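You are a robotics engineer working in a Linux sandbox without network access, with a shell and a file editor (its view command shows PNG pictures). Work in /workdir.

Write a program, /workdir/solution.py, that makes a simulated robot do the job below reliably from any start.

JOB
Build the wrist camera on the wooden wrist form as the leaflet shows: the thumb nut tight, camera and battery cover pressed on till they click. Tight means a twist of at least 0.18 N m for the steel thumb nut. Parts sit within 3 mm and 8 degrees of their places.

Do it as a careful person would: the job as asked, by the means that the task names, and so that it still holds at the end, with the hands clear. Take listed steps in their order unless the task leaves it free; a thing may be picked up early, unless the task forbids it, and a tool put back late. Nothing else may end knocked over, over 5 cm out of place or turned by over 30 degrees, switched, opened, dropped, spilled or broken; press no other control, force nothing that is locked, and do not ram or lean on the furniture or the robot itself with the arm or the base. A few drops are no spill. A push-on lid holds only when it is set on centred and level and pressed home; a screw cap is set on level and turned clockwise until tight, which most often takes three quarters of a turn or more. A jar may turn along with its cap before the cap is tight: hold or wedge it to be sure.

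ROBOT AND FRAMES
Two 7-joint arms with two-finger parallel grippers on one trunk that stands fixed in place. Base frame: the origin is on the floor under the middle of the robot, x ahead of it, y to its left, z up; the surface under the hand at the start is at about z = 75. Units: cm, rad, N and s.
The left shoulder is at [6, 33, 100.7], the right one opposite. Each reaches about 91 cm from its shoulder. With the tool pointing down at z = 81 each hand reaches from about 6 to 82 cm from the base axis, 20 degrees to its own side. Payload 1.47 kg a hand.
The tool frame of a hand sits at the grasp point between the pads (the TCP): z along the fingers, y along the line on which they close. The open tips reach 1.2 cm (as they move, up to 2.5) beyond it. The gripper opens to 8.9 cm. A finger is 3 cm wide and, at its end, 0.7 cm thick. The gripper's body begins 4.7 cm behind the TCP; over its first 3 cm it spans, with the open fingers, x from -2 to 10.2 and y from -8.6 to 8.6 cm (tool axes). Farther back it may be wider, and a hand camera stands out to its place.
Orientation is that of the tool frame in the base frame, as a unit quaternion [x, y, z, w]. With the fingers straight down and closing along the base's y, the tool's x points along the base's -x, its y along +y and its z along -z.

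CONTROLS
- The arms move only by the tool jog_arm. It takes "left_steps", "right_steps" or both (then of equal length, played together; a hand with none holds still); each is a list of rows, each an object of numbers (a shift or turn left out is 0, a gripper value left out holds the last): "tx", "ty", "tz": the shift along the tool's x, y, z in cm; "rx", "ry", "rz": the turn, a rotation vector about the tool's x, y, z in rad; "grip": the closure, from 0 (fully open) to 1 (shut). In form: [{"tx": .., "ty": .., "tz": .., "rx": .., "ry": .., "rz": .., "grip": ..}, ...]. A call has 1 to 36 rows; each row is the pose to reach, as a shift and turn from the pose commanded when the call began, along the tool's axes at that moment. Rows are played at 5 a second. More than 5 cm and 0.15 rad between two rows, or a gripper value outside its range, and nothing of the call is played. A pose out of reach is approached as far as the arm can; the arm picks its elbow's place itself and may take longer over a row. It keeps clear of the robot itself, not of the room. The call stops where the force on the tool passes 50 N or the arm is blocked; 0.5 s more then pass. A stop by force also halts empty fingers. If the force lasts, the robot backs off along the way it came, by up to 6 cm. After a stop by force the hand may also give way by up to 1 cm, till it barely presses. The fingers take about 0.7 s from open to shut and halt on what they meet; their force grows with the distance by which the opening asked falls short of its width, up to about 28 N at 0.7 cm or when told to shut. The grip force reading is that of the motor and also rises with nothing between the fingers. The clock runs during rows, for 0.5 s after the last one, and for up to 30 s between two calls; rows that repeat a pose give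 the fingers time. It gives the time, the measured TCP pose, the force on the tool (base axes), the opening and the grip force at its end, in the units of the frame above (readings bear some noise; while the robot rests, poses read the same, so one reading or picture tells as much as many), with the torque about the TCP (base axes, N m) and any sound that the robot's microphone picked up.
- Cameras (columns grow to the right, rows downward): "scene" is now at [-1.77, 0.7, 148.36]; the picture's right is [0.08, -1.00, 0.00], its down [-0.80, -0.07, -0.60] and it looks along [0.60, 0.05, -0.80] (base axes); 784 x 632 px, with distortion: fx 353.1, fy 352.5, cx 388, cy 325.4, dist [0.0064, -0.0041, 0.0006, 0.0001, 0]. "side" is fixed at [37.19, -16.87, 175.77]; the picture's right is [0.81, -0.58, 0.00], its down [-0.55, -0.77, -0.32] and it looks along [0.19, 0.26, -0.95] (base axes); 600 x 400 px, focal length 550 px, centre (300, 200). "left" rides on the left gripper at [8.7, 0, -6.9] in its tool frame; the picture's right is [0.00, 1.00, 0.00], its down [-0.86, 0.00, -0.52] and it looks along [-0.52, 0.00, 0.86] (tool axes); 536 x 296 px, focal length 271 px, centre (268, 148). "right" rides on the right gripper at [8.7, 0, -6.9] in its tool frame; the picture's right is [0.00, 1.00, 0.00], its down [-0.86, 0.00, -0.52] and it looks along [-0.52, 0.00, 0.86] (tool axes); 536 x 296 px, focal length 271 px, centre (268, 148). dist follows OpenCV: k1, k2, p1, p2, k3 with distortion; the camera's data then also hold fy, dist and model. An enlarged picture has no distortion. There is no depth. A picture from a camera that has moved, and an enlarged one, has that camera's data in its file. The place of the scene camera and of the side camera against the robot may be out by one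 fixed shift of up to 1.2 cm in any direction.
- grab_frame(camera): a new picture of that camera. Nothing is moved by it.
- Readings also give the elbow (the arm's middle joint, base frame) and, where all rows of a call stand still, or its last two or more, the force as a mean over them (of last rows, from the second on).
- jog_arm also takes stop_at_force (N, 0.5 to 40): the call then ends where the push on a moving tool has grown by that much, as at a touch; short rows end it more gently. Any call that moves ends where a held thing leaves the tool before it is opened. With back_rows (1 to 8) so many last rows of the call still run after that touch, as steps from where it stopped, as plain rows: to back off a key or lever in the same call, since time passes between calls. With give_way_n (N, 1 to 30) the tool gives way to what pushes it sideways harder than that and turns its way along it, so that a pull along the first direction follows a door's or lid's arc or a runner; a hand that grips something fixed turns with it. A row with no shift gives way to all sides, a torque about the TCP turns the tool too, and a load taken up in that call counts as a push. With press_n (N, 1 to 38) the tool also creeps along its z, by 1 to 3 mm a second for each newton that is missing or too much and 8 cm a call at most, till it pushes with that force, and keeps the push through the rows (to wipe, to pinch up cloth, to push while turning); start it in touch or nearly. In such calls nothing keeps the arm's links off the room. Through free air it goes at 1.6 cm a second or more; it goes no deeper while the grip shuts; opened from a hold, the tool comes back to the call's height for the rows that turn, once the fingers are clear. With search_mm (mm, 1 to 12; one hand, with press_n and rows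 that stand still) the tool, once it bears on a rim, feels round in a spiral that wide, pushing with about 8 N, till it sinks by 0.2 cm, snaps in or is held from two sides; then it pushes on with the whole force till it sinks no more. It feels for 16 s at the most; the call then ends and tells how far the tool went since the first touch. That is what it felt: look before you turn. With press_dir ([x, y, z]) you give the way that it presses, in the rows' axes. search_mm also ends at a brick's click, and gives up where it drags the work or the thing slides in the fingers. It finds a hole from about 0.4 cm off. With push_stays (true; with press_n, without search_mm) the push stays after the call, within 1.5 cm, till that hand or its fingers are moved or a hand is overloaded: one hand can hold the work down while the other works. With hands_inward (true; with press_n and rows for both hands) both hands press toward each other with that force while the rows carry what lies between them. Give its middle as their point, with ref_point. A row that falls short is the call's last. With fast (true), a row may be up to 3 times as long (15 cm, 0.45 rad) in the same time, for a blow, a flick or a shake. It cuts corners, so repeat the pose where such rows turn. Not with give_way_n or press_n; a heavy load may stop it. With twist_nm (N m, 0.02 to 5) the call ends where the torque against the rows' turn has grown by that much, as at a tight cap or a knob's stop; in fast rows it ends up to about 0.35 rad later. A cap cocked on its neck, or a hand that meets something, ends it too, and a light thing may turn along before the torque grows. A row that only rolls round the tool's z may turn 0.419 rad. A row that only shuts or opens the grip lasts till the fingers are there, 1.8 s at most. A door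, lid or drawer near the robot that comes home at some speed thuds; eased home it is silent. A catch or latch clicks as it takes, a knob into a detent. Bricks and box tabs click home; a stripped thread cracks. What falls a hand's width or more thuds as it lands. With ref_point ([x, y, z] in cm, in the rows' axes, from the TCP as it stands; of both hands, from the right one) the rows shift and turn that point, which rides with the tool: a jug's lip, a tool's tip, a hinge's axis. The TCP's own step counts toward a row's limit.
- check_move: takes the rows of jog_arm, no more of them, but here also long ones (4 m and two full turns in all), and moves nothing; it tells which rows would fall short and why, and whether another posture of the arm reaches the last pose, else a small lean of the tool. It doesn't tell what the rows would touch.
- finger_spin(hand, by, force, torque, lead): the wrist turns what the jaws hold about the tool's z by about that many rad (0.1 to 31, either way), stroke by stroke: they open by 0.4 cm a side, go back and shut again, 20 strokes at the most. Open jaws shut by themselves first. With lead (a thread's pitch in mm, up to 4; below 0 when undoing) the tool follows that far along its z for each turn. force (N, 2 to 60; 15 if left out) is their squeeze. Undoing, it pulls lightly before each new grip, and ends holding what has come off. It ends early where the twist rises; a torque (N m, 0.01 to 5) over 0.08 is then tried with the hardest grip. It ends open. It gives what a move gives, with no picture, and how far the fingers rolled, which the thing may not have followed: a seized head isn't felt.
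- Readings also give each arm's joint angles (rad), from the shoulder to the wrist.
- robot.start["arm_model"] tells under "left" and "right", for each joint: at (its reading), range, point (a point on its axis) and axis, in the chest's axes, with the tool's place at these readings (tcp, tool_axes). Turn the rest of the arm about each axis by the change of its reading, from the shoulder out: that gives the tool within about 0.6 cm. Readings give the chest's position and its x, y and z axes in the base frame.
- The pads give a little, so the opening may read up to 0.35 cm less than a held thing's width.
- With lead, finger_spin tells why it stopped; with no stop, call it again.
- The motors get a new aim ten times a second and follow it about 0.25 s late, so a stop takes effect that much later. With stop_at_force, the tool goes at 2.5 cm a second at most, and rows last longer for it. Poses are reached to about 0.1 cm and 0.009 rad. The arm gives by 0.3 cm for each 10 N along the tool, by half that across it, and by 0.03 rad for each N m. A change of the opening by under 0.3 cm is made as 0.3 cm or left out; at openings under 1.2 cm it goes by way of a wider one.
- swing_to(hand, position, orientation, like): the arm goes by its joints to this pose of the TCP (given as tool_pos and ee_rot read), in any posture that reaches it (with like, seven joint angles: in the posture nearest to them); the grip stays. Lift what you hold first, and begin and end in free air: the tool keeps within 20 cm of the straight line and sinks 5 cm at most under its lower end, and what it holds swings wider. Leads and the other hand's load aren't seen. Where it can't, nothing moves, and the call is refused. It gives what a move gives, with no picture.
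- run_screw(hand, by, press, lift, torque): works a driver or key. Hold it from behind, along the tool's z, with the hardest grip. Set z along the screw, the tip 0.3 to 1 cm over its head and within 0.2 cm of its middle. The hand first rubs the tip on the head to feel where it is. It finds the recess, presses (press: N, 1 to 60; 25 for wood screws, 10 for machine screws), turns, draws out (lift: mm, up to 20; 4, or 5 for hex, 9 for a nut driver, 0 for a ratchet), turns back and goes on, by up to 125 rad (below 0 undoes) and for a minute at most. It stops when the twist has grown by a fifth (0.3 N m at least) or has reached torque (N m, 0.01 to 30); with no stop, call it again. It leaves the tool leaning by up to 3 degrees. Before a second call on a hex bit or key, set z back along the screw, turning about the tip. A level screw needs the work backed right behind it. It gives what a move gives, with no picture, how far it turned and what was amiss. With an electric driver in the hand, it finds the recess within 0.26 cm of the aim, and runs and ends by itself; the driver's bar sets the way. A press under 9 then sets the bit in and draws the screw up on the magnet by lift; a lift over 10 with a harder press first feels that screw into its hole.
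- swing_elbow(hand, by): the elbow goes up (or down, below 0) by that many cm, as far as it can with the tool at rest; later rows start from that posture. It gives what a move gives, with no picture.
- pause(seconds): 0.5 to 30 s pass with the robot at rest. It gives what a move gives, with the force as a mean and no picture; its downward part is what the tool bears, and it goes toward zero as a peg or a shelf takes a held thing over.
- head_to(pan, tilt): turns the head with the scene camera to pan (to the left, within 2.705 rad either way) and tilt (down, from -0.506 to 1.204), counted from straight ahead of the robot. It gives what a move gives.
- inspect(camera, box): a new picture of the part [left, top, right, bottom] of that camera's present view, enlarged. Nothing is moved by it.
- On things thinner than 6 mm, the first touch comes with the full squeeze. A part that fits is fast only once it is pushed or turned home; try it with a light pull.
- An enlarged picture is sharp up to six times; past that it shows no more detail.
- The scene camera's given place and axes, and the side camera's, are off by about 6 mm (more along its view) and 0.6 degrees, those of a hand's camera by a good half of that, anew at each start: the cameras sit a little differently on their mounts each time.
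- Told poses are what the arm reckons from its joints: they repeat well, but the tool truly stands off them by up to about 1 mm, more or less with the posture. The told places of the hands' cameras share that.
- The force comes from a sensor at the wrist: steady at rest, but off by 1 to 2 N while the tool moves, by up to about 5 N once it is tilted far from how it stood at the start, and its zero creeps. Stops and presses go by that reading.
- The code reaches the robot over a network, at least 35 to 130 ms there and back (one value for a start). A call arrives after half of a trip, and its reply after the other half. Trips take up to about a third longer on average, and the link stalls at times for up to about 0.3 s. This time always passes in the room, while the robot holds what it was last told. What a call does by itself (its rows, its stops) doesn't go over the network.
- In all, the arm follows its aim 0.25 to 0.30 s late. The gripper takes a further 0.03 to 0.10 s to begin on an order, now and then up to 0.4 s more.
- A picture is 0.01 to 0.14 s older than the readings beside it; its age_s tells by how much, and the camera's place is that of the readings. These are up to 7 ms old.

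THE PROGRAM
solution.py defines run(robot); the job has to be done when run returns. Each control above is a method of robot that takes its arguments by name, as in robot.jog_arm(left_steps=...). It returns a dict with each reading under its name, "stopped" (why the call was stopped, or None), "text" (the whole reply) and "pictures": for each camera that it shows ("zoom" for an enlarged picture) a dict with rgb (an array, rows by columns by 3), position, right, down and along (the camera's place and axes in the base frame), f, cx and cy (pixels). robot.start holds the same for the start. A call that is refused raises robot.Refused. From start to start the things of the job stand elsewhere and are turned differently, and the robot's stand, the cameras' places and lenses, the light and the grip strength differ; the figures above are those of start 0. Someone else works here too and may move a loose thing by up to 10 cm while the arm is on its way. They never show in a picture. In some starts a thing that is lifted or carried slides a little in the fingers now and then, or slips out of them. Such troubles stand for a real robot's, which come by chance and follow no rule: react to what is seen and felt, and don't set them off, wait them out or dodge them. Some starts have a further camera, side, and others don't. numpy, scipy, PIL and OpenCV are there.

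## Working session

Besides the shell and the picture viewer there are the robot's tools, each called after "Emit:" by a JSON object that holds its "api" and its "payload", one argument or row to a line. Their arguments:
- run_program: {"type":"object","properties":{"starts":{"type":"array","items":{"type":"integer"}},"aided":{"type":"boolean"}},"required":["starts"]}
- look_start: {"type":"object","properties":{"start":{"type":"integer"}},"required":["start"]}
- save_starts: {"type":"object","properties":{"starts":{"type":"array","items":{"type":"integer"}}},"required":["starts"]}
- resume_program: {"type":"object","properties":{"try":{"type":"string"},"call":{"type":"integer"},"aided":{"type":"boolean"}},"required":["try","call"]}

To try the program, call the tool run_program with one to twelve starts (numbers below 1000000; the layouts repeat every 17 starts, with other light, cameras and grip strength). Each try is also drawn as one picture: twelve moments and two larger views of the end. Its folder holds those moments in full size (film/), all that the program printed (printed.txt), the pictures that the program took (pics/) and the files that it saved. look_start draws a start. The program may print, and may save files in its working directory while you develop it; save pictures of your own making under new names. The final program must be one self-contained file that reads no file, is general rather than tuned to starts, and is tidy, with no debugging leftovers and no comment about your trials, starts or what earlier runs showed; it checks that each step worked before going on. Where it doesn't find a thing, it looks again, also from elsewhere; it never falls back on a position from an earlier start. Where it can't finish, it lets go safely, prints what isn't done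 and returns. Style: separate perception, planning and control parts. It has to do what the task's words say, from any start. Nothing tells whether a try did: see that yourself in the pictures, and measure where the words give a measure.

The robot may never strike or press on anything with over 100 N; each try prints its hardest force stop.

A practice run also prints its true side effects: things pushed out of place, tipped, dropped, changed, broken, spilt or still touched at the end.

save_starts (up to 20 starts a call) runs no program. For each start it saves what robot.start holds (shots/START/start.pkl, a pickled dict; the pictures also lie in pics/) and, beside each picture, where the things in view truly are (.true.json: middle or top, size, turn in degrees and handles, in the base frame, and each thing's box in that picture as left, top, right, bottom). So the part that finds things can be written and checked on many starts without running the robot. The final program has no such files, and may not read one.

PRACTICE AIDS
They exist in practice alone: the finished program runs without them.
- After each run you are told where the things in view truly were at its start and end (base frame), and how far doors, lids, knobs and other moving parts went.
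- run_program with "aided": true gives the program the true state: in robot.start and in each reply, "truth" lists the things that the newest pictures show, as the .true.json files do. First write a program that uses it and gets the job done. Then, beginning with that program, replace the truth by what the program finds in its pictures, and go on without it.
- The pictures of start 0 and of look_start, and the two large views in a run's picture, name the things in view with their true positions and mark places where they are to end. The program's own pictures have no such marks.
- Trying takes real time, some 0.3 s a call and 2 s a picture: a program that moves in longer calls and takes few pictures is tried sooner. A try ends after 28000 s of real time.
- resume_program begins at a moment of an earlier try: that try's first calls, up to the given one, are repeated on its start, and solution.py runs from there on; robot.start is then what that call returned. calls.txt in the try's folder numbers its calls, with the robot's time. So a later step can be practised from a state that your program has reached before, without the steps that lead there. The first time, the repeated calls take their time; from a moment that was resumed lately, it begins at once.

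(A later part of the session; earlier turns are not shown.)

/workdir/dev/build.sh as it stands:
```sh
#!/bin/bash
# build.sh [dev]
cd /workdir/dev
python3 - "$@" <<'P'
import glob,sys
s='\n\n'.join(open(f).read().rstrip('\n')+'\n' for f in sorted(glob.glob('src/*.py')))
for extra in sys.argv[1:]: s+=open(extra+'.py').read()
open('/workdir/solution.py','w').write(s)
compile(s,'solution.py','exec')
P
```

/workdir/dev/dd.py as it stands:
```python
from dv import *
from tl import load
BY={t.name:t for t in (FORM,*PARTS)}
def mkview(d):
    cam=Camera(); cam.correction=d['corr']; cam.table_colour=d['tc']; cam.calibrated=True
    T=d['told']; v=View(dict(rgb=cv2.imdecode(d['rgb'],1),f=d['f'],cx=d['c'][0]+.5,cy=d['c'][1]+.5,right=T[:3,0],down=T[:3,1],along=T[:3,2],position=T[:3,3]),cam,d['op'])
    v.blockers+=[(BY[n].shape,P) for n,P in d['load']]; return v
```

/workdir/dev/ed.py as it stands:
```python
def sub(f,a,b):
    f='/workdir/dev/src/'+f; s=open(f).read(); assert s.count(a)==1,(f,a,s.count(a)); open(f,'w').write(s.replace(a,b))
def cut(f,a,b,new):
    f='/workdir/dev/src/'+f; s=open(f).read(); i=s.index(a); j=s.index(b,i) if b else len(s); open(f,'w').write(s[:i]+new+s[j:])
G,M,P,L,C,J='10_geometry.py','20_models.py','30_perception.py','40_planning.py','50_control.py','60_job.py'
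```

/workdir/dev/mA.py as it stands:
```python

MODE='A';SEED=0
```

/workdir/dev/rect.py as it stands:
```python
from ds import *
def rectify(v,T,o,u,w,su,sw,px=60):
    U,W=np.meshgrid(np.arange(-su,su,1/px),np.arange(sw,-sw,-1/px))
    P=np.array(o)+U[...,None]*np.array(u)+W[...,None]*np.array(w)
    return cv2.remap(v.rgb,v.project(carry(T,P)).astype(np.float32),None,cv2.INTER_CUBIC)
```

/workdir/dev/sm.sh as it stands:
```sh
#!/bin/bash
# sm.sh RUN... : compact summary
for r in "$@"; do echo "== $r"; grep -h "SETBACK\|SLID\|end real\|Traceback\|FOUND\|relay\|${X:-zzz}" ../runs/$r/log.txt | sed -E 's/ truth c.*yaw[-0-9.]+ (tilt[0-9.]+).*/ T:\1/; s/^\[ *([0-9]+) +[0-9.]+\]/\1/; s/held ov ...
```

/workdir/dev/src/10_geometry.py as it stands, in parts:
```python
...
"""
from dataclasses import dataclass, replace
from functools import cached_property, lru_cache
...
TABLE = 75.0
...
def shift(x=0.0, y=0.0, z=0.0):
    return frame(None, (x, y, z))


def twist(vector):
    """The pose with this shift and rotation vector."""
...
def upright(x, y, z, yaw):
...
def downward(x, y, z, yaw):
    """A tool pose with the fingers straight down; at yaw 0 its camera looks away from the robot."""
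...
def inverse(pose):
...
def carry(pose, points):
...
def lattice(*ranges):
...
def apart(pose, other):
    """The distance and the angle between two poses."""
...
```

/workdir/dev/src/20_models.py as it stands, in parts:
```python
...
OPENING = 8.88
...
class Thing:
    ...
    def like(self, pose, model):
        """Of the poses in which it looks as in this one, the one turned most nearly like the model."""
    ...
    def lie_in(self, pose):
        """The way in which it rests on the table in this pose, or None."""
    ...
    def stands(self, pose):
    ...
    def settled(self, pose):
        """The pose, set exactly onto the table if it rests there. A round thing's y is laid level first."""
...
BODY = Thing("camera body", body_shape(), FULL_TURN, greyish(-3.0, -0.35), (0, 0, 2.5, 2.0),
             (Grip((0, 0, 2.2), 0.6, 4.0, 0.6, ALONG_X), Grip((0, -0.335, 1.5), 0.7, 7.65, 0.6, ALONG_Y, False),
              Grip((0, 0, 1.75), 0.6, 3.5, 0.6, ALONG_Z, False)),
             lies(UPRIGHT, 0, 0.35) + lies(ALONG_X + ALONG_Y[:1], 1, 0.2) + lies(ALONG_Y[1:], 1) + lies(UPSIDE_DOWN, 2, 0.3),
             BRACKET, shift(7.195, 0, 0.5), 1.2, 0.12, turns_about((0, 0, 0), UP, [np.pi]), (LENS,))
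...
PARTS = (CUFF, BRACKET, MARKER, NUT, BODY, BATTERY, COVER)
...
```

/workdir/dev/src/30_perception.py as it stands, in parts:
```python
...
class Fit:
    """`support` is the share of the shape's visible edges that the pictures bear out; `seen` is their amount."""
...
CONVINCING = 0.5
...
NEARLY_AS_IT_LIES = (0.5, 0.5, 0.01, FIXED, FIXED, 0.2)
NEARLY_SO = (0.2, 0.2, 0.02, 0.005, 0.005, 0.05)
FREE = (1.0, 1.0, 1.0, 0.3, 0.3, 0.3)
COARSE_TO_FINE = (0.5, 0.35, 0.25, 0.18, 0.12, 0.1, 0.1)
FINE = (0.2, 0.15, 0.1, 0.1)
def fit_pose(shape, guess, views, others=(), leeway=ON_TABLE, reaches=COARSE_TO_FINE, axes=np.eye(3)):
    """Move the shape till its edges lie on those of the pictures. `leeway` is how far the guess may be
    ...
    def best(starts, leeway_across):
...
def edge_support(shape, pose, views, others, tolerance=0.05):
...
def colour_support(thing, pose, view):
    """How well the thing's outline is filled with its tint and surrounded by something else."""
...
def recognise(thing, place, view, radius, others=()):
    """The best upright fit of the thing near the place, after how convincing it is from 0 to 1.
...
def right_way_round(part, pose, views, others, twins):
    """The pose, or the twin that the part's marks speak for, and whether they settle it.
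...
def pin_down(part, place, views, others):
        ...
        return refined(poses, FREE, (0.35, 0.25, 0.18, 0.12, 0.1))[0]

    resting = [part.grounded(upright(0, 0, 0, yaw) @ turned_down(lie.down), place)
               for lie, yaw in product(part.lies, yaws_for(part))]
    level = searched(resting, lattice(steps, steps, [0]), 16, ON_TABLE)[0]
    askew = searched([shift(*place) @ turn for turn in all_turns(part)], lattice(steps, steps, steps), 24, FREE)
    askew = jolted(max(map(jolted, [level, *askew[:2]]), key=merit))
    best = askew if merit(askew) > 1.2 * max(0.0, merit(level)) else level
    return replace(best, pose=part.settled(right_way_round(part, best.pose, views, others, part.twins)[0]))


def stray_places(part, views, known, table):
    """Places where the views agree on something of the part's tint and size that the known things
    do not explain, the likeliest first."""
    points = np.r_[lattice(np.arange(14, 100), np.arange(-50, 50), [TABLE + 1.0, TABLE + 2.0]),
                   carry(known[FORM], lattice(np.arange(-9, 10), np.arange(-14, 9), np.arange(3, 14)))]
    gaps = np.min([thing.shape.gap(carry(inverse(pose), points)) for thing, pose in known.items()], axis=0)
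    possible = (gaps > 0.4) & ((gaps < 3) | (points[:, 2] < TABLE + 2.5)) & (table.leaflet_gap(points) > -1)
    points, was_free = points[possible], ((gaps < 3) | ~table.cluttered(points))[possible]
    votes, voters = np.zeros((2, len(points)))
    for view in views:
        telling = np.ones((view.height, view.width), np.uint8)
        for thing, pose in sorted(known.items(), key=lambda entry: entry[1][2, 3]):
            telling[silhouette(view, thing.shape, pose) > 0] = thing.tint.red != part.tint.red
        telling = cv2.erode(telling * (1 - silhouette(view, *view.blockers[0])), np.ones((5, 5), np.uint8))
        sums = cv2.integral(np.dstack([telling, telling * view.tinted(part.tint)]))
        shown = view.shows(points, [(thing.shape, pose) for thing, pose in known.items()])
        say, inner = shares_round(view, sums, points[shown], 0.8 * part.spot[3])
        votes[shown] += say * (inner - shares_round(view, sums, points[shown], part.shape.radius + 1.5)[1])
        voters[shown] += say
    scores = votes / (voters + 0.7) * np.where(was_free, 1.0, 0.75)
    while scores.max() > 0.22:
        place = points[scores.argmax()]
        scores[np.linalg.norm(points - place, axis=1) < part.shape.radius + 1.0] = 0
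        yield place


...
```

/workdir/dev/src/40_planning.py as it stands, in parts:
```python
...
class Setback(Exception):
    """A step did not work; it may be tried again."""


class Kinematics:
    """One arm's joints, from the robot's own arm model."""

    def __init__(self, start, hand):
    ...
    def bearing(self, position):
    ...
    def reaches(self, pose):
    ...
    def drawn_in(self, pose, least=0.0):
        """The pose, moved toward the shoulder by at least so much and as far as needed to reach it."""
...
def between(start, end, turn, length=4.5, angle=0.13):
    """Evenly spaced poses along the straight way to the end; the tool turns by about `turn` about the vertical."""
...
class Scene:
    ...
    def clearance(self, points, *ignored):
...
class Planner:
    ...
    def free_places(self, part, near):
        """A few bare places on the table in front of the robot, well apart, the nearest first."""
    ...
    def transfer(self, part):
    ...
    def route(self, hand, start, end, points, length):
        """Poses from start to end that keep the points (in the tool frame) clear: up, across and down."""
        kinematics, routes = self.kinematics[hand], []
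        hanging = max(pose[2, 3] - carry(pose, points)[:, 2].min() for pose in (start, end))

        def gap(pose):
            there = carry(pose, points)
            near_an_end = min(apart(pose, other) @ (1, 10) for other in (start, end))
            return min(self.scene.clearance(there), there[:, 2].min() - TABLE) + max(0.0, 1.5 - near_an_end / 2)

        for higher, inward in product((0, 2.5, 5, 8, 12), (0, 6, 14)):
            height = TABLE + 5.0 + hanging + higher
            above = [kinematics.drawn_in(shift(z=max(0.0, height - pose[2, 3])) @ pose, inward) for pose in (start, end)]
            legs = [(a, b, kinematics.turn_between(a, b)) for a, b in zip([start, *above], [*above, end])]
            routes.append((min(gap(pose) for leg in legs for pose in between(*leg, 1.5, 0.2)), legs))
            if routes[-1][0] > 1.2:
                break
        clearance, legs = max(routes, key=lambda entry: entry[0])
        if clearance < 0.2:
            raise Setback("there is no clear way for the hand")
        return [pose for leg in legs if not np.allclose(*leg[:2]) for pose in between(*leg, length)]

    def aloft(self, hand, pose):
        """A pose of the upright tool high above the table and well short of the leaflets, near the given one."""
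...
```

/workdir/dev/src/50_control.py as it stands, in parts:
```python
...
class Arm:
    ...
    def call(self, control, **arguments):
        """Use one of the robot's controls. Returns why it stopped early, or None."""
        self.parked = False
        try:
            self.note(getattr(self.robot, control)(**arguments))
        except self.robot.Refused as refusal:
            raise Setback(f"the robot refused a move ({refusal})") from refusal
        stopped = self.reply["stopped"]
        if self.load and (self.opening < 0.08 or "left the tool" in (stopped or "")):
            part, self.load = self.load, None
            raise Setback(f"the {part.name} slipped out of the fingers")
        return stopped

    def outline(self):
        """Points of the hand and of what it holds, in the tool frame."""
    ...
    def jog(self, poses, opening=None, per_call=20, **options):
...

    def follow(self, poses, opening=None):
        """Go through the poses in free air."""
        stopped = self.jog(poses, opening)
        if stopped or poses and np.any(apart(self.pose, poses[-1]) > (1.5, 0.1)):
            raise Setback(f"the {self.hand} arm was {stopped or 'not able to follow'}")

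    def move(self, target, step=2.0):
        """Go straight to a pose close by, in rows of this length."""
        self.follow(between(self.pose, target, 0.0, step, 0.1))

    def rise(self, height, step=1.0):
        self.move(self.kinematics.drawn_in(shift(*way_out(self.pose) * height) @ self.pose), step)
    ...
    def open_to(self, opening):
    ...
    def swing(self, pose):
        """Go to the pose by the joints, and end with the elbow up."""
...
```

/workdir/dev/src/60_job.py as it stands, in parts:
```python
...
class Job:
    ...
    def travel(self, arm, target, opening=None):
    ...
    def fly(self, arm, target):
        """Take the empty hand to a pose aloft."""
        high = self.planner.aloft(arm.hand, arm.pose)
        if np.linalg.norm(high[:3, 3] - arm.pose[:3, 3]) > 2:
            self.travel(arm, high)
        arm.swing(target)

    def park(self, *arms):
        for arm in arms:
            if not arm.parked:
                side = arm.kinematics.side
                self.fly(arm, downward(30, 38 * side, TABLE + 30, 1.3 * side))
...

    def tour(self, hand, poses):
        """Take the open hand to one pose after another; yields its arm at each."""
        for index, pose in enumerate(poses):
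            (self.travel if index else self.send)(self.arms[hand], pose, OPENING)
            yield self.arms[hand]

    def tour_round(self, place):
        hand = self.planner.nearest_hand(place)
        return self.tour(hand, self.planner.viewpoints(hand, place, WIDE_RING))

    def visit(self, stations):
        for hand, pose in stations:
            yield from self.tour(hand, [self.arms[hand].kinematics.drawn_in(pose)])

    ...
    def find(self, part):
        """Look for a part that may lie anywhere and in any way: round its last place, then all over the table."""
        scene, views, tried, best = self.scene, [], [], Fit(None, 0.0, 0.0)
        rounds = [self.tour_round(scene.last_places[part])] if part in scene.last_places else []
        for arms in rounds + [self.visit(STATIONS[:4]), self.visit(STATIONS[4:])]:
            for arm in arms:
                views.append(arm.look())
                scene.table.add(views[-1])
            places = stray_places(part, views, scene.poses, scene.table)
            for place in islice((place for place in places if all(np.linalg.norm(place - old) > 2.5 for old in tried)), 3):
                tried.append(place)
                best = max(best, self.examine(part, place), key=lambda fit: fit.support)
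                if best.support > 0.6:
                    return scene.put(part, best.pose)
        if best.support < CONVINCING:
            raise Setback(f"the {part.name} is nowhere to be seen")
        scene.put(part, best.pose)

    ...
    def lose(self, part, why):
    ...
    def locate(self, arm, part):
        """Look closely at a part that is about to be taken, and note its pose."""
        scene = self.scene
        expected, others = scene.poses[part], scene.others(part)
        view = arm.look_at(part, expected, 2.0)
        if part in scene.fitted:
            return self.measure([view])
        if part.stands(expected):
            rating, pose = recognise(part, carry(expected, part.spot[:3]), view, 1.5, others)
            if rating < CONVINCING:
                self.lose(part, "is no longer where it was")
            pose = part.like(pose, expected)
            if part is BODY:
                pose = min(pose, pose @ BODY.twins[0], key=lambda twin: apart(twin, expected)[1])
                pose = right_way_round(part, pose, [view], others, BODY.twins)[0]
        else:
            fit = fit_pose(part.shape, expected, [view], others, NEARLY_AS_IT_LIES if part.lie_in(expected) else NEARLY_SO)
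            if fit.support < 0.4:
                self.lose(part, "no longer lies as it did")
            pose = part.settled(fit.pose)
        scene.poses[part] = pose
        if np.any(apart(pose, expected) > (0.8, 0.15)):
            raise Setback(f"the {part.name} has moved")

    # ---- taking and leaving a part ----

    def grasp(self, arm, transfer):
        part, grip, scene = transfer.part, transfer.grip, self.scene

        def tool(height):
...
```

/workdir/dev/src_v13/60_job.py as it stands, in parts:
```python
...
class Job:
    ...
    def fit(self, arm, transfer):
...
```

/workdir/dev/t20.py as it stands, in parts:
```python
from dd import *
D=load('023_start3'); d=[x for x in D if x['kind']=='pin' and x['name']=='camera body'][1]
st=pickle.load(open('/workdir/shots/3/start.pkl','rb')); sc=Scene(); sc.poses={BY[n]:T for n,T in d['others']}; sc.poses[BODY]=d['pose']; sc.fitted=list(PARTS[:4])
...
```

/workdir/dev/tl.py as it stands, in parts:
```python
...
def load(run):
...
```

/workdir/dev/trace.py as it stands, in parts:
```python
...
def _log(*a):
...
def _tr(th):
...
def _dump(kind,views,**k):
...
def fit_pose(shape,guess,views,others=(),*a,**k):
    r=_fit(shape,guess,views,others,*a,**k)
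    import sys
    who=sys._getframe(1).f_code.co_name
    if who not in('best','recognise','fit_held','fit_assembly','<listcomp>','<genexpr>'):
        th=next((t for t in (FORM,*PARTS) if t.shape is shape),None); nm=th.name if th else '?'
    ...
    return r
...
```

View /workdir/pics/m1.png

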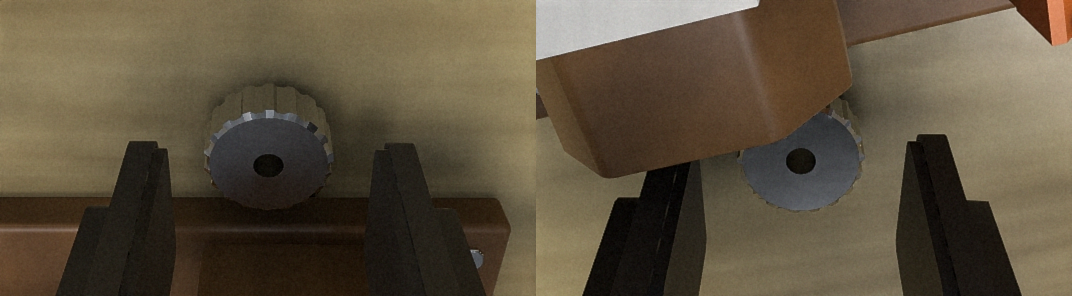

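```bash
cd /workdir/dev; cat cross.py; cat hunt2.py; cat ds.py; cat tl.py; grep -h "pin ov" ../runs/023_start*/log.txt | sed -E 's/truth.*//' | cut -c1-170 | head -50
```

```text
from hunt2 import *
def job(a):
    i,th=a; th=PARTS[th]; d=S[i]; W,V=vs(d); c=np.array(d['truth'][d['name']]['centre'])
    others=[(BY[n].shape,P) for n,P in d['poses'].items() if BY[n] is not th]
    f=pin_down(th,c+.3,V,others)
    return f"{th.name.split()[-1]} on {i}:{d['name'].split()[-1]} {f.support:.2f}/{f.seen/len(V):.2f}"
if __name__=='__main__':
    import multiprocessing as mp
    cv2.setNumThreads(1); S=samples()
    G=[0,2,3,4,6]; A=[(i,k) for i in (1,4,6,8,9,14,15,19,26,32,35) for k in G if PARTS[k].name!=S[i]['name']]
    with mp.Pool(2) as p: print('; '.join(sorted(p.map(job,A,1))))
from rect import *
def vs(d):
    V=[mkview(v) for v in d['views']]; n=len(V)//2; c=np.array([d['truth'][d['name']]['centre']])
    return V[:n],[v for v in V[n:] if v.shows(c)[0]]
def job(i):
    d=S[i]; th=BY[d['name']]; t=d['truth'][d['name']]; W,V=vs(d); c=np.array(t['centre'])
    known={BY[n]:P for n,P in d['poses'].items()}; T=TableMap(); T.leaflet_feet=d['feet']
    place=next(stray_places(th,W,known,T)); t0=time.time()
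    others=[(k.shape,P) for k,P in known.items()]
    f=pin_down(th,place,V,others); ev=np.array([mark_evidence(th,f.pose@w,V,others) for w in (np.eye(4),*th.twins)]) if th.marks else ''
    return f"{i} {th.name.split()[-1]} t{t['tilt']} V{len(V)} off{np.abs(place-c).max():.1f} | sup {f.support:.2f}/{f.seen/len(V):.2f} t{np.degrees(tilt(f.pose)):.1f} err{np.linalg.norm(carry(f.pose,th.shape.middle)-c):.2f} dyaw{np.degrees(wrap(heading(f.pose)-np.radians(t['yaw']),th.period or 1e-3)):.0f} {ev} {time.time()-t0:.0f}s",f.pose
if __name__=='__main__':
    import multiprocessing as mp
    cv2.setNumThreads(1); S=samples()
    with mp.Pool(2) as p: I=list(map(int,sys.argv[1:])) or range(len(S)); R=p.map(job,I,1)
    for s,_ in R: print(s)
    pickle.dump(dict(zip(I,[r[1] for r in R])),open('hunt.pkl','wb'))
from dd import *
def samples(pattern='02[12]_start*'):
    out=[]
    for r in sorted(glob.glob('/workdir/runs/'+pattern)):
        for d in load(r.split('/')[-1]):
            if d['kind']=='drop': d['run']=r.split('/')[-1]; out.append(d)
    return out
import pickle,sys,numpy as np
def load(run):
    D=[]
    with open(f'/workdir/runs/{run}/dump.pkl','rb') as f:
        while True:
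            try: D.append(pickle.load(f))
            except EOFError: return D
if __name__=='__main__':
  for run in sys.argv[1:]:
    print(run); last=None
    for d in load(run):
        if d['kind']=='cal': print('form',d['pose'][:2,3].round(2))
        s=' | '.join(f"{k.split()[-1]} {t['centre'][0]:.2f},{t['centre'][1]:.2f} y{t['yaw']:.1f} t{t['tilt']:.1f}" for k,t in d['truth'].items() if t['foot_top_z'][0]>77 and k in('wrist cuff','camera bracket','marker block') and t['foot_top_z'][0]<{'wrist cuff':77.3,'camera bracket':81.3,'marker block':81.8}[k])
        if s!=last: print(d['n'],d['kind'],d.get('name',''),s)
        last=s
[ 170  243.0] pin ov[19, 20, 21, 22, 23] camera bracket at [52. 17. 76.] (56.72,21.23,75.00 yaw-143.3 tilt0.0) sup 0.74 seen 3.38  
[ 254  403.8] pin ov[39, 40, 41, 42, 43] marker block at [65. 22. 77.] (64.94,21.15,75.00 yaw-68.3 tilt0.0) sup 0.91 seen 2.31  
[ 327  519.3] pin ov[58, 59, 60, 61, 62] thumb nut at [55. -4. 76.] (55.27,-4.01,75.00 yaw57.3 tilt0.0) sup 0.85 seen 2.14  
[ 364  592.1] pin ov[65, 66, 67, 68, 69] thumb nut at [55. -4. 76.] (55.27,-4.00,75.00 yaw-74.8 tilt0.0) sup 0.82 seen 2.14  
[ 399  652.4] pin ov[72, 73, 74, 75, 76] thumb nut at [55. -4. 76.] (55.28,-4.00,75.00 yaw-75.0 tilt0.0) sup 0.85 seen 2.14  
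[ 581  920.9] pin ov[93, 94] camera body at [ 69.459 -12.009  83.989] (67.70,-9.31,74.55 yaw-179.8 tilt13.7) sup 0.41 seen 0.55  
[ 616  991.7] pin ov[95, 96, 97] camera body at [ 78. -13.  77.] (76.22,-11.83,75.00 yaw-108.5 tilt0.0) sup 0.77 seen 2.07  
[ 635 1049.5] pin ov[98, 99, 100, 101] camera body at [ 78. -12.  77.] (76.26,-11.81,75.00 yaw-108.6 tilt0.0) sup 0.74 seen 2.78  
[ 702 1174.6] pin ov[111, 112, 113, 114, 115] camera body at [ 53. -26.  77.] (51.55,-24.63,75.00 yaw-130.0 tilt0.0) sup 0.84 seen 3.36  
[ 750 1271.0] pin ov[121, 122, 123, 124, 125] camera body at [ 44. -20.  77.] (45.62,-19.89,75.00 yaw-94.9 tilt0.0) sup 0.81 seen 3.39  
[ 797 1363.4] pin ov[131, 132, 133, 134, 135] camera body at [ 41. -21.  77.] (39.16,-20.37,75.00 yaw-111.9 tilt0.0) sup 0.83 seen 3.25  
[ 182  212.1] pin ov[15, 16, 17, 18, 19] camera bracket at [41.  3. 76.] (40.55,9.18,75.00 yaw-89.9 tilt0.0) sup 0.70 seen 3.35  
[ 261  353.6] pin ov[35, 36, 37, 38, 39] marker block at [49. 15. 77.] (48.97,15.15,75.00 yaw-9.3 tilt0.0) sup 0.86 seen 2.45  
[ 305  432.9] pin ov[44, 45, 46, 47, 48] marker block at [54.  7. 77.] (54.47,6.87,75.00 yaw-81.8 tilt0.0) sup 0.86 seen 2.36  
[ 520  744.9] pin ov[76, 77, 78, 79, 80] camera body at [ 44. -12.  77.] (42.47,-11.70,75.00 yaw83.2 tilt0.0) sup 0.83 seen 3.29  
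[ 599  885.3] pin ov[96, 97, 98, 99, 100] battery at [ 50. -30.  77.] (50.53,-29.48,75.00 yaw-65.7 tilt0.0) sup 0.82 seen 3.07  
[ 396  556.9] pin ov[52, 53, 54, 55, 56] camera body at [47. -1. 77.] (47.68,0.31,75.00 yaw-24.9 tilt0.0) sup 0.80 seen 3.42  
[ 143  166.4] pin ov[5, 6, 7, 8, 9] wrist cuff at [40.  5. 77.] (40.24,5.63,75.00 yaw-96.2 tilt0.0) sup 0.53 seen 2.76  
[ 154  205.5] pin ov[10, 11, 12, 13, 14] wrist cuff at [77. 18. 77.] (77.87,10.27,77.19 yaw-177.1 tilt90.0) sup 0.18 seen 2.64  
[ 167  246.9] pin ov[15, 16, 17, 18, 19] wrist cuff at [ 71. -35.  77.] (63.89,-36.49,77.19 yaw62.9 tilt90.0) sup 0.13 seen 2.69  
[ 193  306.0] pin ov[20, 21, 22, 23] wrist cuff at [ 83. -38.  77.] (82.24,-40.62,75.00 yaw86.7 tilt0.0) sup 0.28 seen 2.33  
[ 205  344.2] pin ov[24, 25, 26, 27, 28] wrist cuff at [ 78. -17.  77.] (81.52,-9.81,77.19 yaw150.5 tilt90.0) sup 0.29 seen 2.46  
[ 217  381.8] pin ov[29, 30, 31, 32, 33] wrist cuff at [ 17. -13.  77.] (17.86,-12.34,78.56 yaw97.4 tilt112.2) sup 0.18 seen 2.62  
[ 252  456.1] pin ov[34, 35, 36, 37, 38] wrist cuff at [ 18. -23.  77.] (16.24,-20.99,77.19 yaw-155.4 tilt90.0) sup 0.17 seen 2.65  
[ 275  513.8] pin ov[39, 40, 41, 42, 43] wrist cuff at [40.  5. 77.] (40.27,5.59,75.00 yaw-96.6 tilt0.0) sup 0.57 seen 2.77  
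[ 286  554.9] pin ov[44, 45, 46, 47, 48] wrist cuff at [77. 18. 77.] (77.70,10.29,77.19 yaw0.3 tilt90.0) sup 0.22 seen 2.66  
[ 299  597.5] pin ov[49, 50, 51, 52] wrist cuff at [78. -5. 77.] (80.73,-9.75,76.24 yaw-105.8 tilt31.9) sup 0.38 seen 2.13  
[ 325  655.8] pin ov[53, 54, 55, 56] wrist cuff at [ 81. -38.  77.] (82.30,-40.57,75.00 yaw-15.4 tilt0.0) sup 0.28 seen 2.34  
[ 337  692.5] pin ov[57, 58, 59, 60] wrist cuff at [ 79. -17.  77.] (80.41,-9.54,77.19 yaw161.1 tilt90.0) sup 0.30 seen 2.36  
[ 349  730.1] pin ov[61, 62, 63, 64, 65] wrist cuff at [ 17. -13.  77.] (17.85,-9.68,78.56 yaw97.1 tilt112.2) sup 0.18 seen 2.69  
[ 384  804.5] pin ov[66, 67, 68, 69, 70] wrist cuff at [ 18. -23.  77.] (16.21,-22.30,77.19 yaw-155.4 tilt90.0) sup 0.17 seen 2.68  
[ 409  867.1] pin ov[71, 72, 73, 74, 75] wrist cuff at [40.  5. 77.] (40.29,5.61,75.00 yaw84.3 tilt0.0) sup 0.54 seen 2.79  
[ 421  911.2] pin ov[76, 77, 78, 79, 80] wrist cuff at [77. 18. 77.] (77.66,10.26,77.19 yaw0.0 tilt90.0) sup 0.22 seen 2.62  
[ 434  958.1] pin ov[81, 82, 83, 84, 85] wrist cuff at [ 80. -38.  77.] (83.38,-42.46,75.41 yaw-119.5 tilt29.2) sup 0.37 seen 2.18  
[ 460 1019.1] pin ov[86, 87, 88, 89] wrist cuff at [ 79. -18.  77.] (80.66,-17.80,78.22 yaw91.1 tilt178.6) sup 0.37 seen 1.49  
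[ 472 1057.8] pin ov[90, 91, 92, 93, 94] wrist cuff at [ 17. -13.  77.] (17.84,-10.33,78.56 yaw97.2 tilt112.2) sup 0.18 seen 2.67  
[ 483 1098.4] pin ov[95, 96, 97, 98] wrist cuff at [78. -5. 77.] (81.01,-4.38,78.23 yaw-13.2 tilt89.9) sup 0.36 seen 2.22  
[ 531 1196.0] pin ov[99, 100, 101, 102, 103] wrist cuff at [40.  5. 77.] (40.31,5.58,75.00 yaw-95.9 tilt0.0) sup 0.58 seen 2.79  
[ 542 1240.2] pin ov[104, 105, 106, 107, 108] wrist cuff at [77. 18. 77.] (77.68,10.30,77.19 yaw0.2 tilt90.0) sup 0.23 seen 2.63  
[ 555 1283.9] pin ov[109, 110, 111, 112, 113] wrist cuff at [ 73. -37.  76.] (77.73,-36.18,77.19 yaw161.1 tilt90.0) sup 0.16 seen 2.53  
[ 581 1342.2] pin ov[114, 115, 116, 117] wrist cuff at [ 79. -18.  77.] (78.77,-10.32,77.19 yaw-6.7 tilt90.0) sup 0.25 seen 2.28  
[ 593 1380.2] pin ov[118, 119, 120, 121] wrist cuff at [ 81. -38.  77.] (85.59,-43.34,76.73 yaw-117.8 tilt34.9) sup 0.39 seen 2.04  
[ 605 1415.8] pin ov[122, 123, 124, 125, 126] wrist cuff at [ 16. -14.  76.] (17.86,-11.62,77.19 yaw1.9 tilt90.0) sup 0.18 seen 2.73  
[ 652 1514.0] pin ov[127, 128, 129, 130, 131] wrist cuff at [40.  5. 77.] (40.30,5.60,75.00 yaw84.1 tilt0.0) sup 0.56 seen 2.79  
[ 663 1555.1] pin ov[132, 133, 134, 135, 136] wrist cuff at [77. 18. 77.] (77.66,10.31,77.19 yaw0.1 tilt90.0) sup 0.23 seen 2.63  
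[ 676 1600.4] pin ov[137, 138, 139, 140] wrist cuff at [78. -5. 77.] (81.13,-4.65,77.90 yaw6.9 tilt64.8) sup 0.37 seen 2.32  
[ 702 1657.5] pin ov[141, 142, 143, 144] wrist cuff at [ 79. -18.  77.] (78.22,-10.89,77.19 yaw0.1 tilt90.0) sup 0.26 seen 2.27  
[ 714 1697.1] pin ov[145, 146, 147, 148] wrist cuff at [ 81. -38.  77.] (82.31,-40.59,75.00 yaw161.2 tilt0.0) sup 0.29 seen 2.33  
[ 726 1737.5] pin ov[149, 150, 151, 152, 153] wrist cuff at [ 16. -14.  76.] (18.20,-13.31,78.56 yaw78.9 tilt112.2) sup 0.18 seen 2.73  
[ 762 1817.3] pin ov[154, 155, 156, 157, 158] wrist cuff at [ 18. -22.  77.] (17.58,-20.11,78.56 yaw-73.3 tilt112.2) sup 0.18 seen 2.61  
```

```bash
cd /workdir/dev; cat > sup.py <<'E'
from ds import *
def sup2(shape,pose,views,others):
    fits=[fit_pose(shape,pose,[v],others,(0.08,0.08,0.08,0.005,0.005,0.01),(0.2,0.12,0.1)) for v in views]
    return np.average([f.support for f in fits],weights=[f.seen+1e-6 for f in fits])
for run in ('023_start9','023_start3','023_start6'):
    for d in load(run):
        if d['kind']!='pin' or d['n']>490 and run.endswith('9') and d['n']<900: continue
        th=BY[d['name']]; V=[mkview(v) for v in d['views']]; O=[(BY[n].shape,P) for n,P in d['others']]
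        t=d['truth'].get(d['name']); ok=np.linalg.norm(carry(d['pose'],th.shape.middle)-t['centre'])<.5
        print(run[-1],d['n'],th.name.split()[-1],'TRUE' if ok else 'false',*[f'{edge_support(th.shape,d["pose"],V,O,tol)[0]:.2f}' for tol in (.05,.08,.12)],f'refit {sup2(th.shape,d["pose"],V,O):.2f}',f'col {np.median([colour_support(th,d["pose"],v) for v in V]):.2f}')
E
OMP_NUM_THREADS=1 python3 sup.py
```

```text
9 143 cuff TRUE 0.47 0.65 0.77 refit 0.83 col 0.91
9 154 cuff false 0.18 0.24 0.29 refit 0.19 col -0.06
9 167 cuff false 0.13 0.18 0.22 refit 0.14 col -0.00
9 193 cuff false 0.28 0.36 0.44 refit 0.29 col 0.16
9 205 cuff false 0.29 0.39 0.46 refit 0.30 col 0.09
9 217 cuff false 0.18 0.24 0.28 refit 0.19 col 0.08
9 252 cuff false 0.17 0.23 0.28 refit 0.18 col 0.06
9 275 cuff TRUE 0.57 0.73 0.82 refit 0.85 col 0.91
9 286 cuff false 0.22 0.28 0.33 refit 0.23 col -0.08
9 299 cuff false 0.38 0.48 0.55 refit 0.38 col -0.03
9 325 cuff false 0.28 0.37 0.45 refit 0.28 col 0.08
9 337 cuff false 0.30 0.39 0.47 refit 0.30 col 0.07
9 349 cuff false 0.18 0.24 0.28 refit 0.19 col 0.09
9 384 cuff false 0.17 0.23 0.29 refit 0.18 col 0.03
9 409 cuff TRUE 0.54 0.71 0.81 refit 0.82 col 0.94
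9 421 cuff false 0.22 0.28 0.33 refit 0.24 col -0.10
9 434 cuff false 0.37 0.45 0.53 refit 0.38 col -0.02
9 460 cuff false 0.37 0.43 0.49 refit 0.38 col 0.43
9 472 cuff false 0.19 0.24 0.28 refit 0.20 col 0.08
9 483 cuff false 0.36 0.46 0.54 refit 0.36 col 0.00
9 916 cuff TRUE 0.62 0.77 0.85 refit 0.84 col 0.95
9 994 bracket TRUE 0.58 0.72 0.81 refit 0.67 col 0.62
3 170 bracket TRUE 0.55 0.70 0.81 refit 0.75 col 0.91
3 254 block TRUE 0.74 0.86 0.92 refit 0.95 col 0.77
3 327 nut TRUE 0.84 0.90 0.93 refit 0.92 col 0.81
3 364 nut TRUE 0.81 0.89 0.93 refit 0.92 col 0.82
3 399 nut TRUE 0.84 0.90 0.93 refit 0.92 col 0.82
3 581 body false 0.42 0.54 0.61 refit 0.53 col 0.00
3 616 body TRUE 0.76 0.86 0.90 refit 0.85 col 0.86
3 635 body TRUE 0.70 0.81 0.87 refit 0.84 col 0.86
3 702 body TRUE 0.82 0.89 0.92 refit 0.88 col 0.74
3 750 body TRUE 0.79 0.87 0.91 refit 0.87 col 0.81
3 797 body TRUE 0.82 0.89 0.92 refit 0.88 col 0.74
6 182 bracket TRUE 0.59 0.73 0.82 refit 0.72 col 0.90
6 261 block TRUE 0.72 0.85 0.91 refit 0.90 col 0.81
6 305 block TRUE 0.71 0.85 0.91 refit 0.90 col 0.82
6 520 body TRUE 0.70 0.83 0.90 refit 0.90 col 0.79
6 599 battery TRUE 0.72 0.85 0.91 refit 0.93 col 0.75
```

```bash
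cd /workdir/dev; cp -r src src_v23; cat > e6.py <<'E'
from ed import *
sub(L,'''    """A step did not work; it may be tried again."""
''','''    """A step did not work; it may be tried again."""


class NoWay(Setback):
    """The arm cannot get to a pose."""
''')
sub(L,'raise Setback("there is no clear way for the hand")','raise NoWay("there is no clear way for the hand")')
sub(C,'raise Setback(f"the robot refused a move ({refusal})") from refusal','raise NoWay(f"the robot refused a move ({refusal})") from refusal')
cut(C,'    def follow(self','    def move(self','''    def follow(self, poses, opening=None):
        """Go through the poses in free air."""
        stopped = self.jog(poses, opening)
        if poses and not stopped and 0.5 < apart(self.pose, poses[-1])[0] < 3:
            stopped = self.jog(between(self.pose, poses[-1], 0.0, 1.0))
        if stopped:
            raise Setback(f"the {self.hand} arm was {stopped}")
        if poses and np.any(apart(self.pose, poses[-1]) > (1.5, 0.1)):
            raise NoWay(f"the {self.hand} arm was not able to follow")

''')
sub(J,'''        arm.swing(target)

''','''        try:
            arm.swing(target)
        except NoWay:
            self.travel(arm, target)

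''')
cut(J,'    def tour(self','    def tour_round','''    def tour(self, hand, poses):
        """Take the open hand to those of the poses that it can get to; yields its arm at each."""
        go = self.send
        for pose in poses:
            try:
                go(self.arms[hand], pose, OPENING)
            except NoWay:
                go = self.send
            else:
                go = self.travel
                yield self.arms[hand]

''')
sub(J,'''                if best.support > 0.6:''','''                if best.support > 0.64:''')
sub(J,'''        if best.support < CONVINCING:
            raise Setback(f"the {part.name} is nowhere''','''        if best.support < 0.55:
            raise Setback(f"the {part.name} is nowhere''')
cut(J,'''        if part.stands(expected):
            rating, pose = recognise''','''        scene.poses[part] = pose
        if np.any''','''        fit = fit_pose(part.shape, expected, [view], others, NEARLY_AS_IT_LIES if part.lie_in(expected) else NEARLY_SO)
        rated = [(fit.support, part.settled(fit.pose))]
        if part.stands(expected):
            rated.append(recognise(part, carry(expected, part.spot[:3]), view, 1.5, others))
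        rating, pose = max(rated, key=lambda entry: entry[0])
        if rating < (CONVINCING if part.stands(expected) else 0.4):
            self.lose(part, "no longer lies where it did")
        if part.stands(expected):
            pose = part.like(pose, expected)
            if part is BODY:
                pose = min(pose, pose @ BODY.twins[0], key=lambda twin: apart(twin, expected)[1])
                pose = right_way_round(part, pose, [view], others, BODY.twins)[0]
''')
sub(P,'''    return replace(best, pose=part.settled(right_way_round(part, best.pose, views, others, part.twins)[0]))
''','''    singly = [fit_pose(shape, best.pose, [view], others, WITHIN_SCATTER, FINE) for view in views]
    support = np.average([fit.support for fit in singly], weights=[fit.seen + 1e-6 for fit in singly])
    return Fit(part.settled(right_way_round(part, best.pose, views, others, part.twins)[0]), support, best.seen)
''')
sub(P,'''FREE = (''','''WITHIN_SCATTER = (0.08, 0.08, 0.08, 0.005, 0.005, 0.01)
FREE = (''')
sub(P,'lattice(np.arange(14, 100), np.arange(-50, 50)','lattice(np.arange(21, 100), np.arange(-50, 50)')
sub(G,'from dataclasses import dataclass, replace','from dataclasses import dataclass')
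E
python3 e6.py; grep -n "replace(" src/*.py; cat >> trace.py <<'E'
_ptr=Planner.transfer
def _transfer(s,part):
    poses={t.name:p for t,p in s.scene.poses.items()}
    try: return _ptr(s,part)
    except Setback:
        T=s.scene.table; _dump('noplan',[],name=part.name,poses=poses,fitted=[t.name for t in s.scene.fitted],bare=T.bare,paper=T.paper,feet=T.leaflet_feet,tried=s.tried); raise
Planner.transfer=_transfer
E
sed -i "s/who not in('best',/who not in('pin_down','best',/" trace.py; ./build.sh trace; (time OMP_NUM_THREADS=1 python3 cross.py) 2>&1 | tail -5; (time OMP_NUM_THREADS=1 python3 hunt2.py) 2>&1 | sed -E 's/ V[0-9] off[0-9.]+ \| sup//; s/ dyaw.*//' | paste -sd';'
```

```text
block on 14:nut 0.21/0.40; block on 15:cover 0.38/0.43; block on 19:cover 0.43/0.49; block on 1:cuff 0.32/0.41; block on 26:body 0.37/0.46; block on 32:body 0.44/0.46; block on 35:body 0.50/0.44; block on 6:nut 0.43/0.32; block on 8:body 0.43/0.44; body on 14:nut 0.21/0.26; body on 15:cover 0.37/0.53; body on 19:cover 0.46/0.33; body on 1:cuff 0.32/0.40; body on 4:block 0.53/0.38; body on 6:nut 0.55/0.19; body on 9:block 0.45/0.30; cover on 14:nut 0.20/0.61; cover on 1:cuff 0.43/0.37; cover on 26:body 0.54/0.55; cover on 32:body 0.47/0.45; cover on 35:body 0.44/0.60; cover on 4:block 0.46/0.48; cover on 6:nut 0.53/0.42; cover on 8:body 0.53/0.48; cover on 9:block 0.46/0.40; cuff on 14:nut 0.22/0.29; cuff on 15:cover 0.40/0.42; cuff on 19:cover 0.40/0.58; cuff on 26:body 0.40/0.40; cuff on 32:body 0.28/0.58; cuff on 35:body 0.36/0.59; cuff on 4:block 0.30/0.58; cuff on 6:nut 0.37/0.44; cuff on 8:body 0.37/0.58; cuff on 9:block 0.41/0.53; nut on 15:cover 0.65/0.36; nut on 19:cover 0.53/0.52; nut on 1:cuff 0.45/0.43; nut on 26:body 0.52/0.44; nut on 32:body 0.55/0.44; nut on 35:body 0.49/0.44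; nut on 4:block 0.48/0.44; nut on 8:body 0.42/0.45; nut on 9:block 0.39/0.43

real	8m35.902s
user	13m2.909s
sys	0m2.939s
Still running in the background as job /tmp/bash_jobs.1000/aff4006f2283 (pid 5520).
```

```bash
cd /workdir/dev; cat > xdrop.py <<'E'

# ---- experiment: drop parts on purpose, let the job recover ----
_ins=Job.insert; _DROPS={}
def _insert(s,arm,transfer):
    part=transfer.part; k=arm.kinematics; grip=transfer.grip
    if 'rng' not in _DROPS:
        _DROPS['rng']=rng=np.random.default_rng(int(abs(arm.robot.start['left_tool_pos'][0]*1e4+arm.robot.start['right_tool_pos'][1]*1e2))+SEED)
        _DROPS['todo']={PARTS[i] for i in rng.choice(WHICH,COUNT,replace=False)}
    rng=_DROPS['rng']
    if part not in _DROPS['todo']: return _ins(s,arm,transfer)
    _DROPS['todo'].remove(part); mode=rng.choice(list(MODES))
    if mode=='B':
        seat=transfer.target; a=rng.uniform(0,6.28); r=rng.uniform(0.0,3)
        cands=[shift(r*np.cos(a),r*np.sin(a),part.entry+1.3+h)@seat@inverse(arm.load_pose) for h in(0,2,4,6)]
        tool=next((p for p in cands if k.reaches(p) and s.scene.clearance(carry(p,arm.outline()))>0.6),None)
        if tool is None: return _ins(s,arm,transfer)
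        s.travel(arm,tool)
    else:
        free=list(s.planner.free_places(part,np.array([45,12*k.side])))[:8]
        x,y=free[rng.integers(len(free))] if free else (38,10*k.side)
        s.travel(arm,downward(x,y,TABLE+22,k.bearing((x,y))+k.side*2.5))
        for _ in range(40):
            tool=downward(x,y,TABLE+rng.uniform(13,16),k.bearing((x,y))+np.pi+rng.uniform(-.5,.5))@twist([0,0,0,0,rng.uniform(.7,1.1),0])@upright(0,0,0,rng.choice([0,1.5,-1.5,2.4,-2.4]))
            if k.reaches(tool) and carry(tool,arm.outline())[:,2].min()>TABLE+4 and s.scene.clearance(carry(tool,arm.outline()))>3:
                try: arm.swing(shift(z=8)@tool if k.reaches(shift(z=8)@tool) else tool); arm.move(tool,3); break
                except NoWay: pass
    arm.load=None; place=arm.pose[:3,3].copy()
    arm.open_to(min(OPENING,grip.width+2.5)); arm.robot.pause(seconds=1.5)
    _log('DROPPED',mode,part.name,_tr(part))
    if mode=='A':
        arm.transfer=None; s.scene.last_places[part]=place
        arm.move(k.drawn_in(shift(z=10)@arm.pose),3)
        arm.swing(s.planner.aloft(arm.hand,downward(*arm.pose[:3,3],k.bearing(place)+k.side*2)))
    raise Setback('dropped on purpose')
Job.insert=_insert
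E
echo "SEED=0; WHICH=range(7); COUNT=3; MODES='AAB'" > mA.py; sed -i 's/\\|FOUND\\|/\\|FOUND\\|set down\\|DROPPED\\|/' sm.sh; sleep 200; cat /tmp/bash_jobs.1000/aff4006f2283/stdout | tail -1
```

```text
sys	0m2.939s
```

```bash
cd /workdir/dev; tail -1 /tmp/bash_jobs.1000/aff4006f2283/stdout; ./build.sh trace mA xdrop
```

```text
0 nut t180 0.75/0.60 t180.0 err0.16;1 cuff t112 0.75/0.52 t112.2 err0.15;2 battery t180 0.90/0.61 t180.0 err0.06;3 bracket t0 0.83/0.67 t0.0 err0.05;4 block t90 0.89/0.48 t90.0 err0.07;5 nut t0 0.96/0.42 t0.0 err0.13;6 nut t90 0.74/0.45 t90.0 err0.10;7 cuff t90 0.75/0.55 t90.0 err0.13;8 body t90 0.79/0.43 t90.0 err0.10;9 block t0 0.95/0.43 t0.0 err0.09;10 bracket t0 0.81/0.68 t0.0 err0.06;11 bracket t0 0.75/0.63 t0.0 err0.07;12 body t90 0.83/0.36 t90.0 err0.09;13 block t0 0.93/0.41 t0.0 err0.11;14 nut t0 0.97/0.42 t0.0 err0.10;15 cover t180 0.86/0.30 t180.0 err0.07;16 battery t90 0.90/0.62 t90.0 err0.04;17 block t0 0.94/0.41 t0.0 err0.17;18 cover t180 0.89/0.33 t180.0 err0.10;19 cover t0 0.94/0.63 t0.0 err0.07;20 body t0 0.91/0.66 t0.1 err0.16;21 battery t81 0.92/0.54 t80.4 err0.08;22 cover t0 0.62/0.01 t5.9 err13.33;23 cuff t58 0.80/0.56 t58.7 err0.15;24 bracket t12 0.76/0.54 t11.7 err0.34;25 nut t0 0.80/0.46 t0.0 err0.12;26 body t180 0.80/0.33 t180.0 err0.09;27 cover t0 0.00/0.00 t0.0 err14.67;28 battery t90 0.93/0.47 t88.0 err0.18;29 cover t180 0.85/0.35 t180.0 err0.09;30 cuff t23 0.84/0.57 t23.1 err0.16;31 bracket t39 0.77/0.53 t39.1 err0.20;32 body t0 0.82/0.68 t0.0 err0.08;33 cover t162 0.83/0.35 t160.4 err0.18;34 nut t180 0.69/0.59 t176.0 err0.15;35 body t0 0.87/0.66 t0.2 err0.08;36 battery t0 0.84/0.62 t179.5 err0.06;37 cover t0 0.00/0.00 t0.0 err16.50;38 cover t180 0.85/0.35 t180.0 err0.15;39 nut t180 0.67/0.58 t177.8 err0.09;40 body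 t0 0.85/0.66 t0.1 err0.12;41 cover t180 0.84/0.36 t180.0 err0.07;;real	8m55.304s;user	14m56.951s;sys	0m2.852s
```

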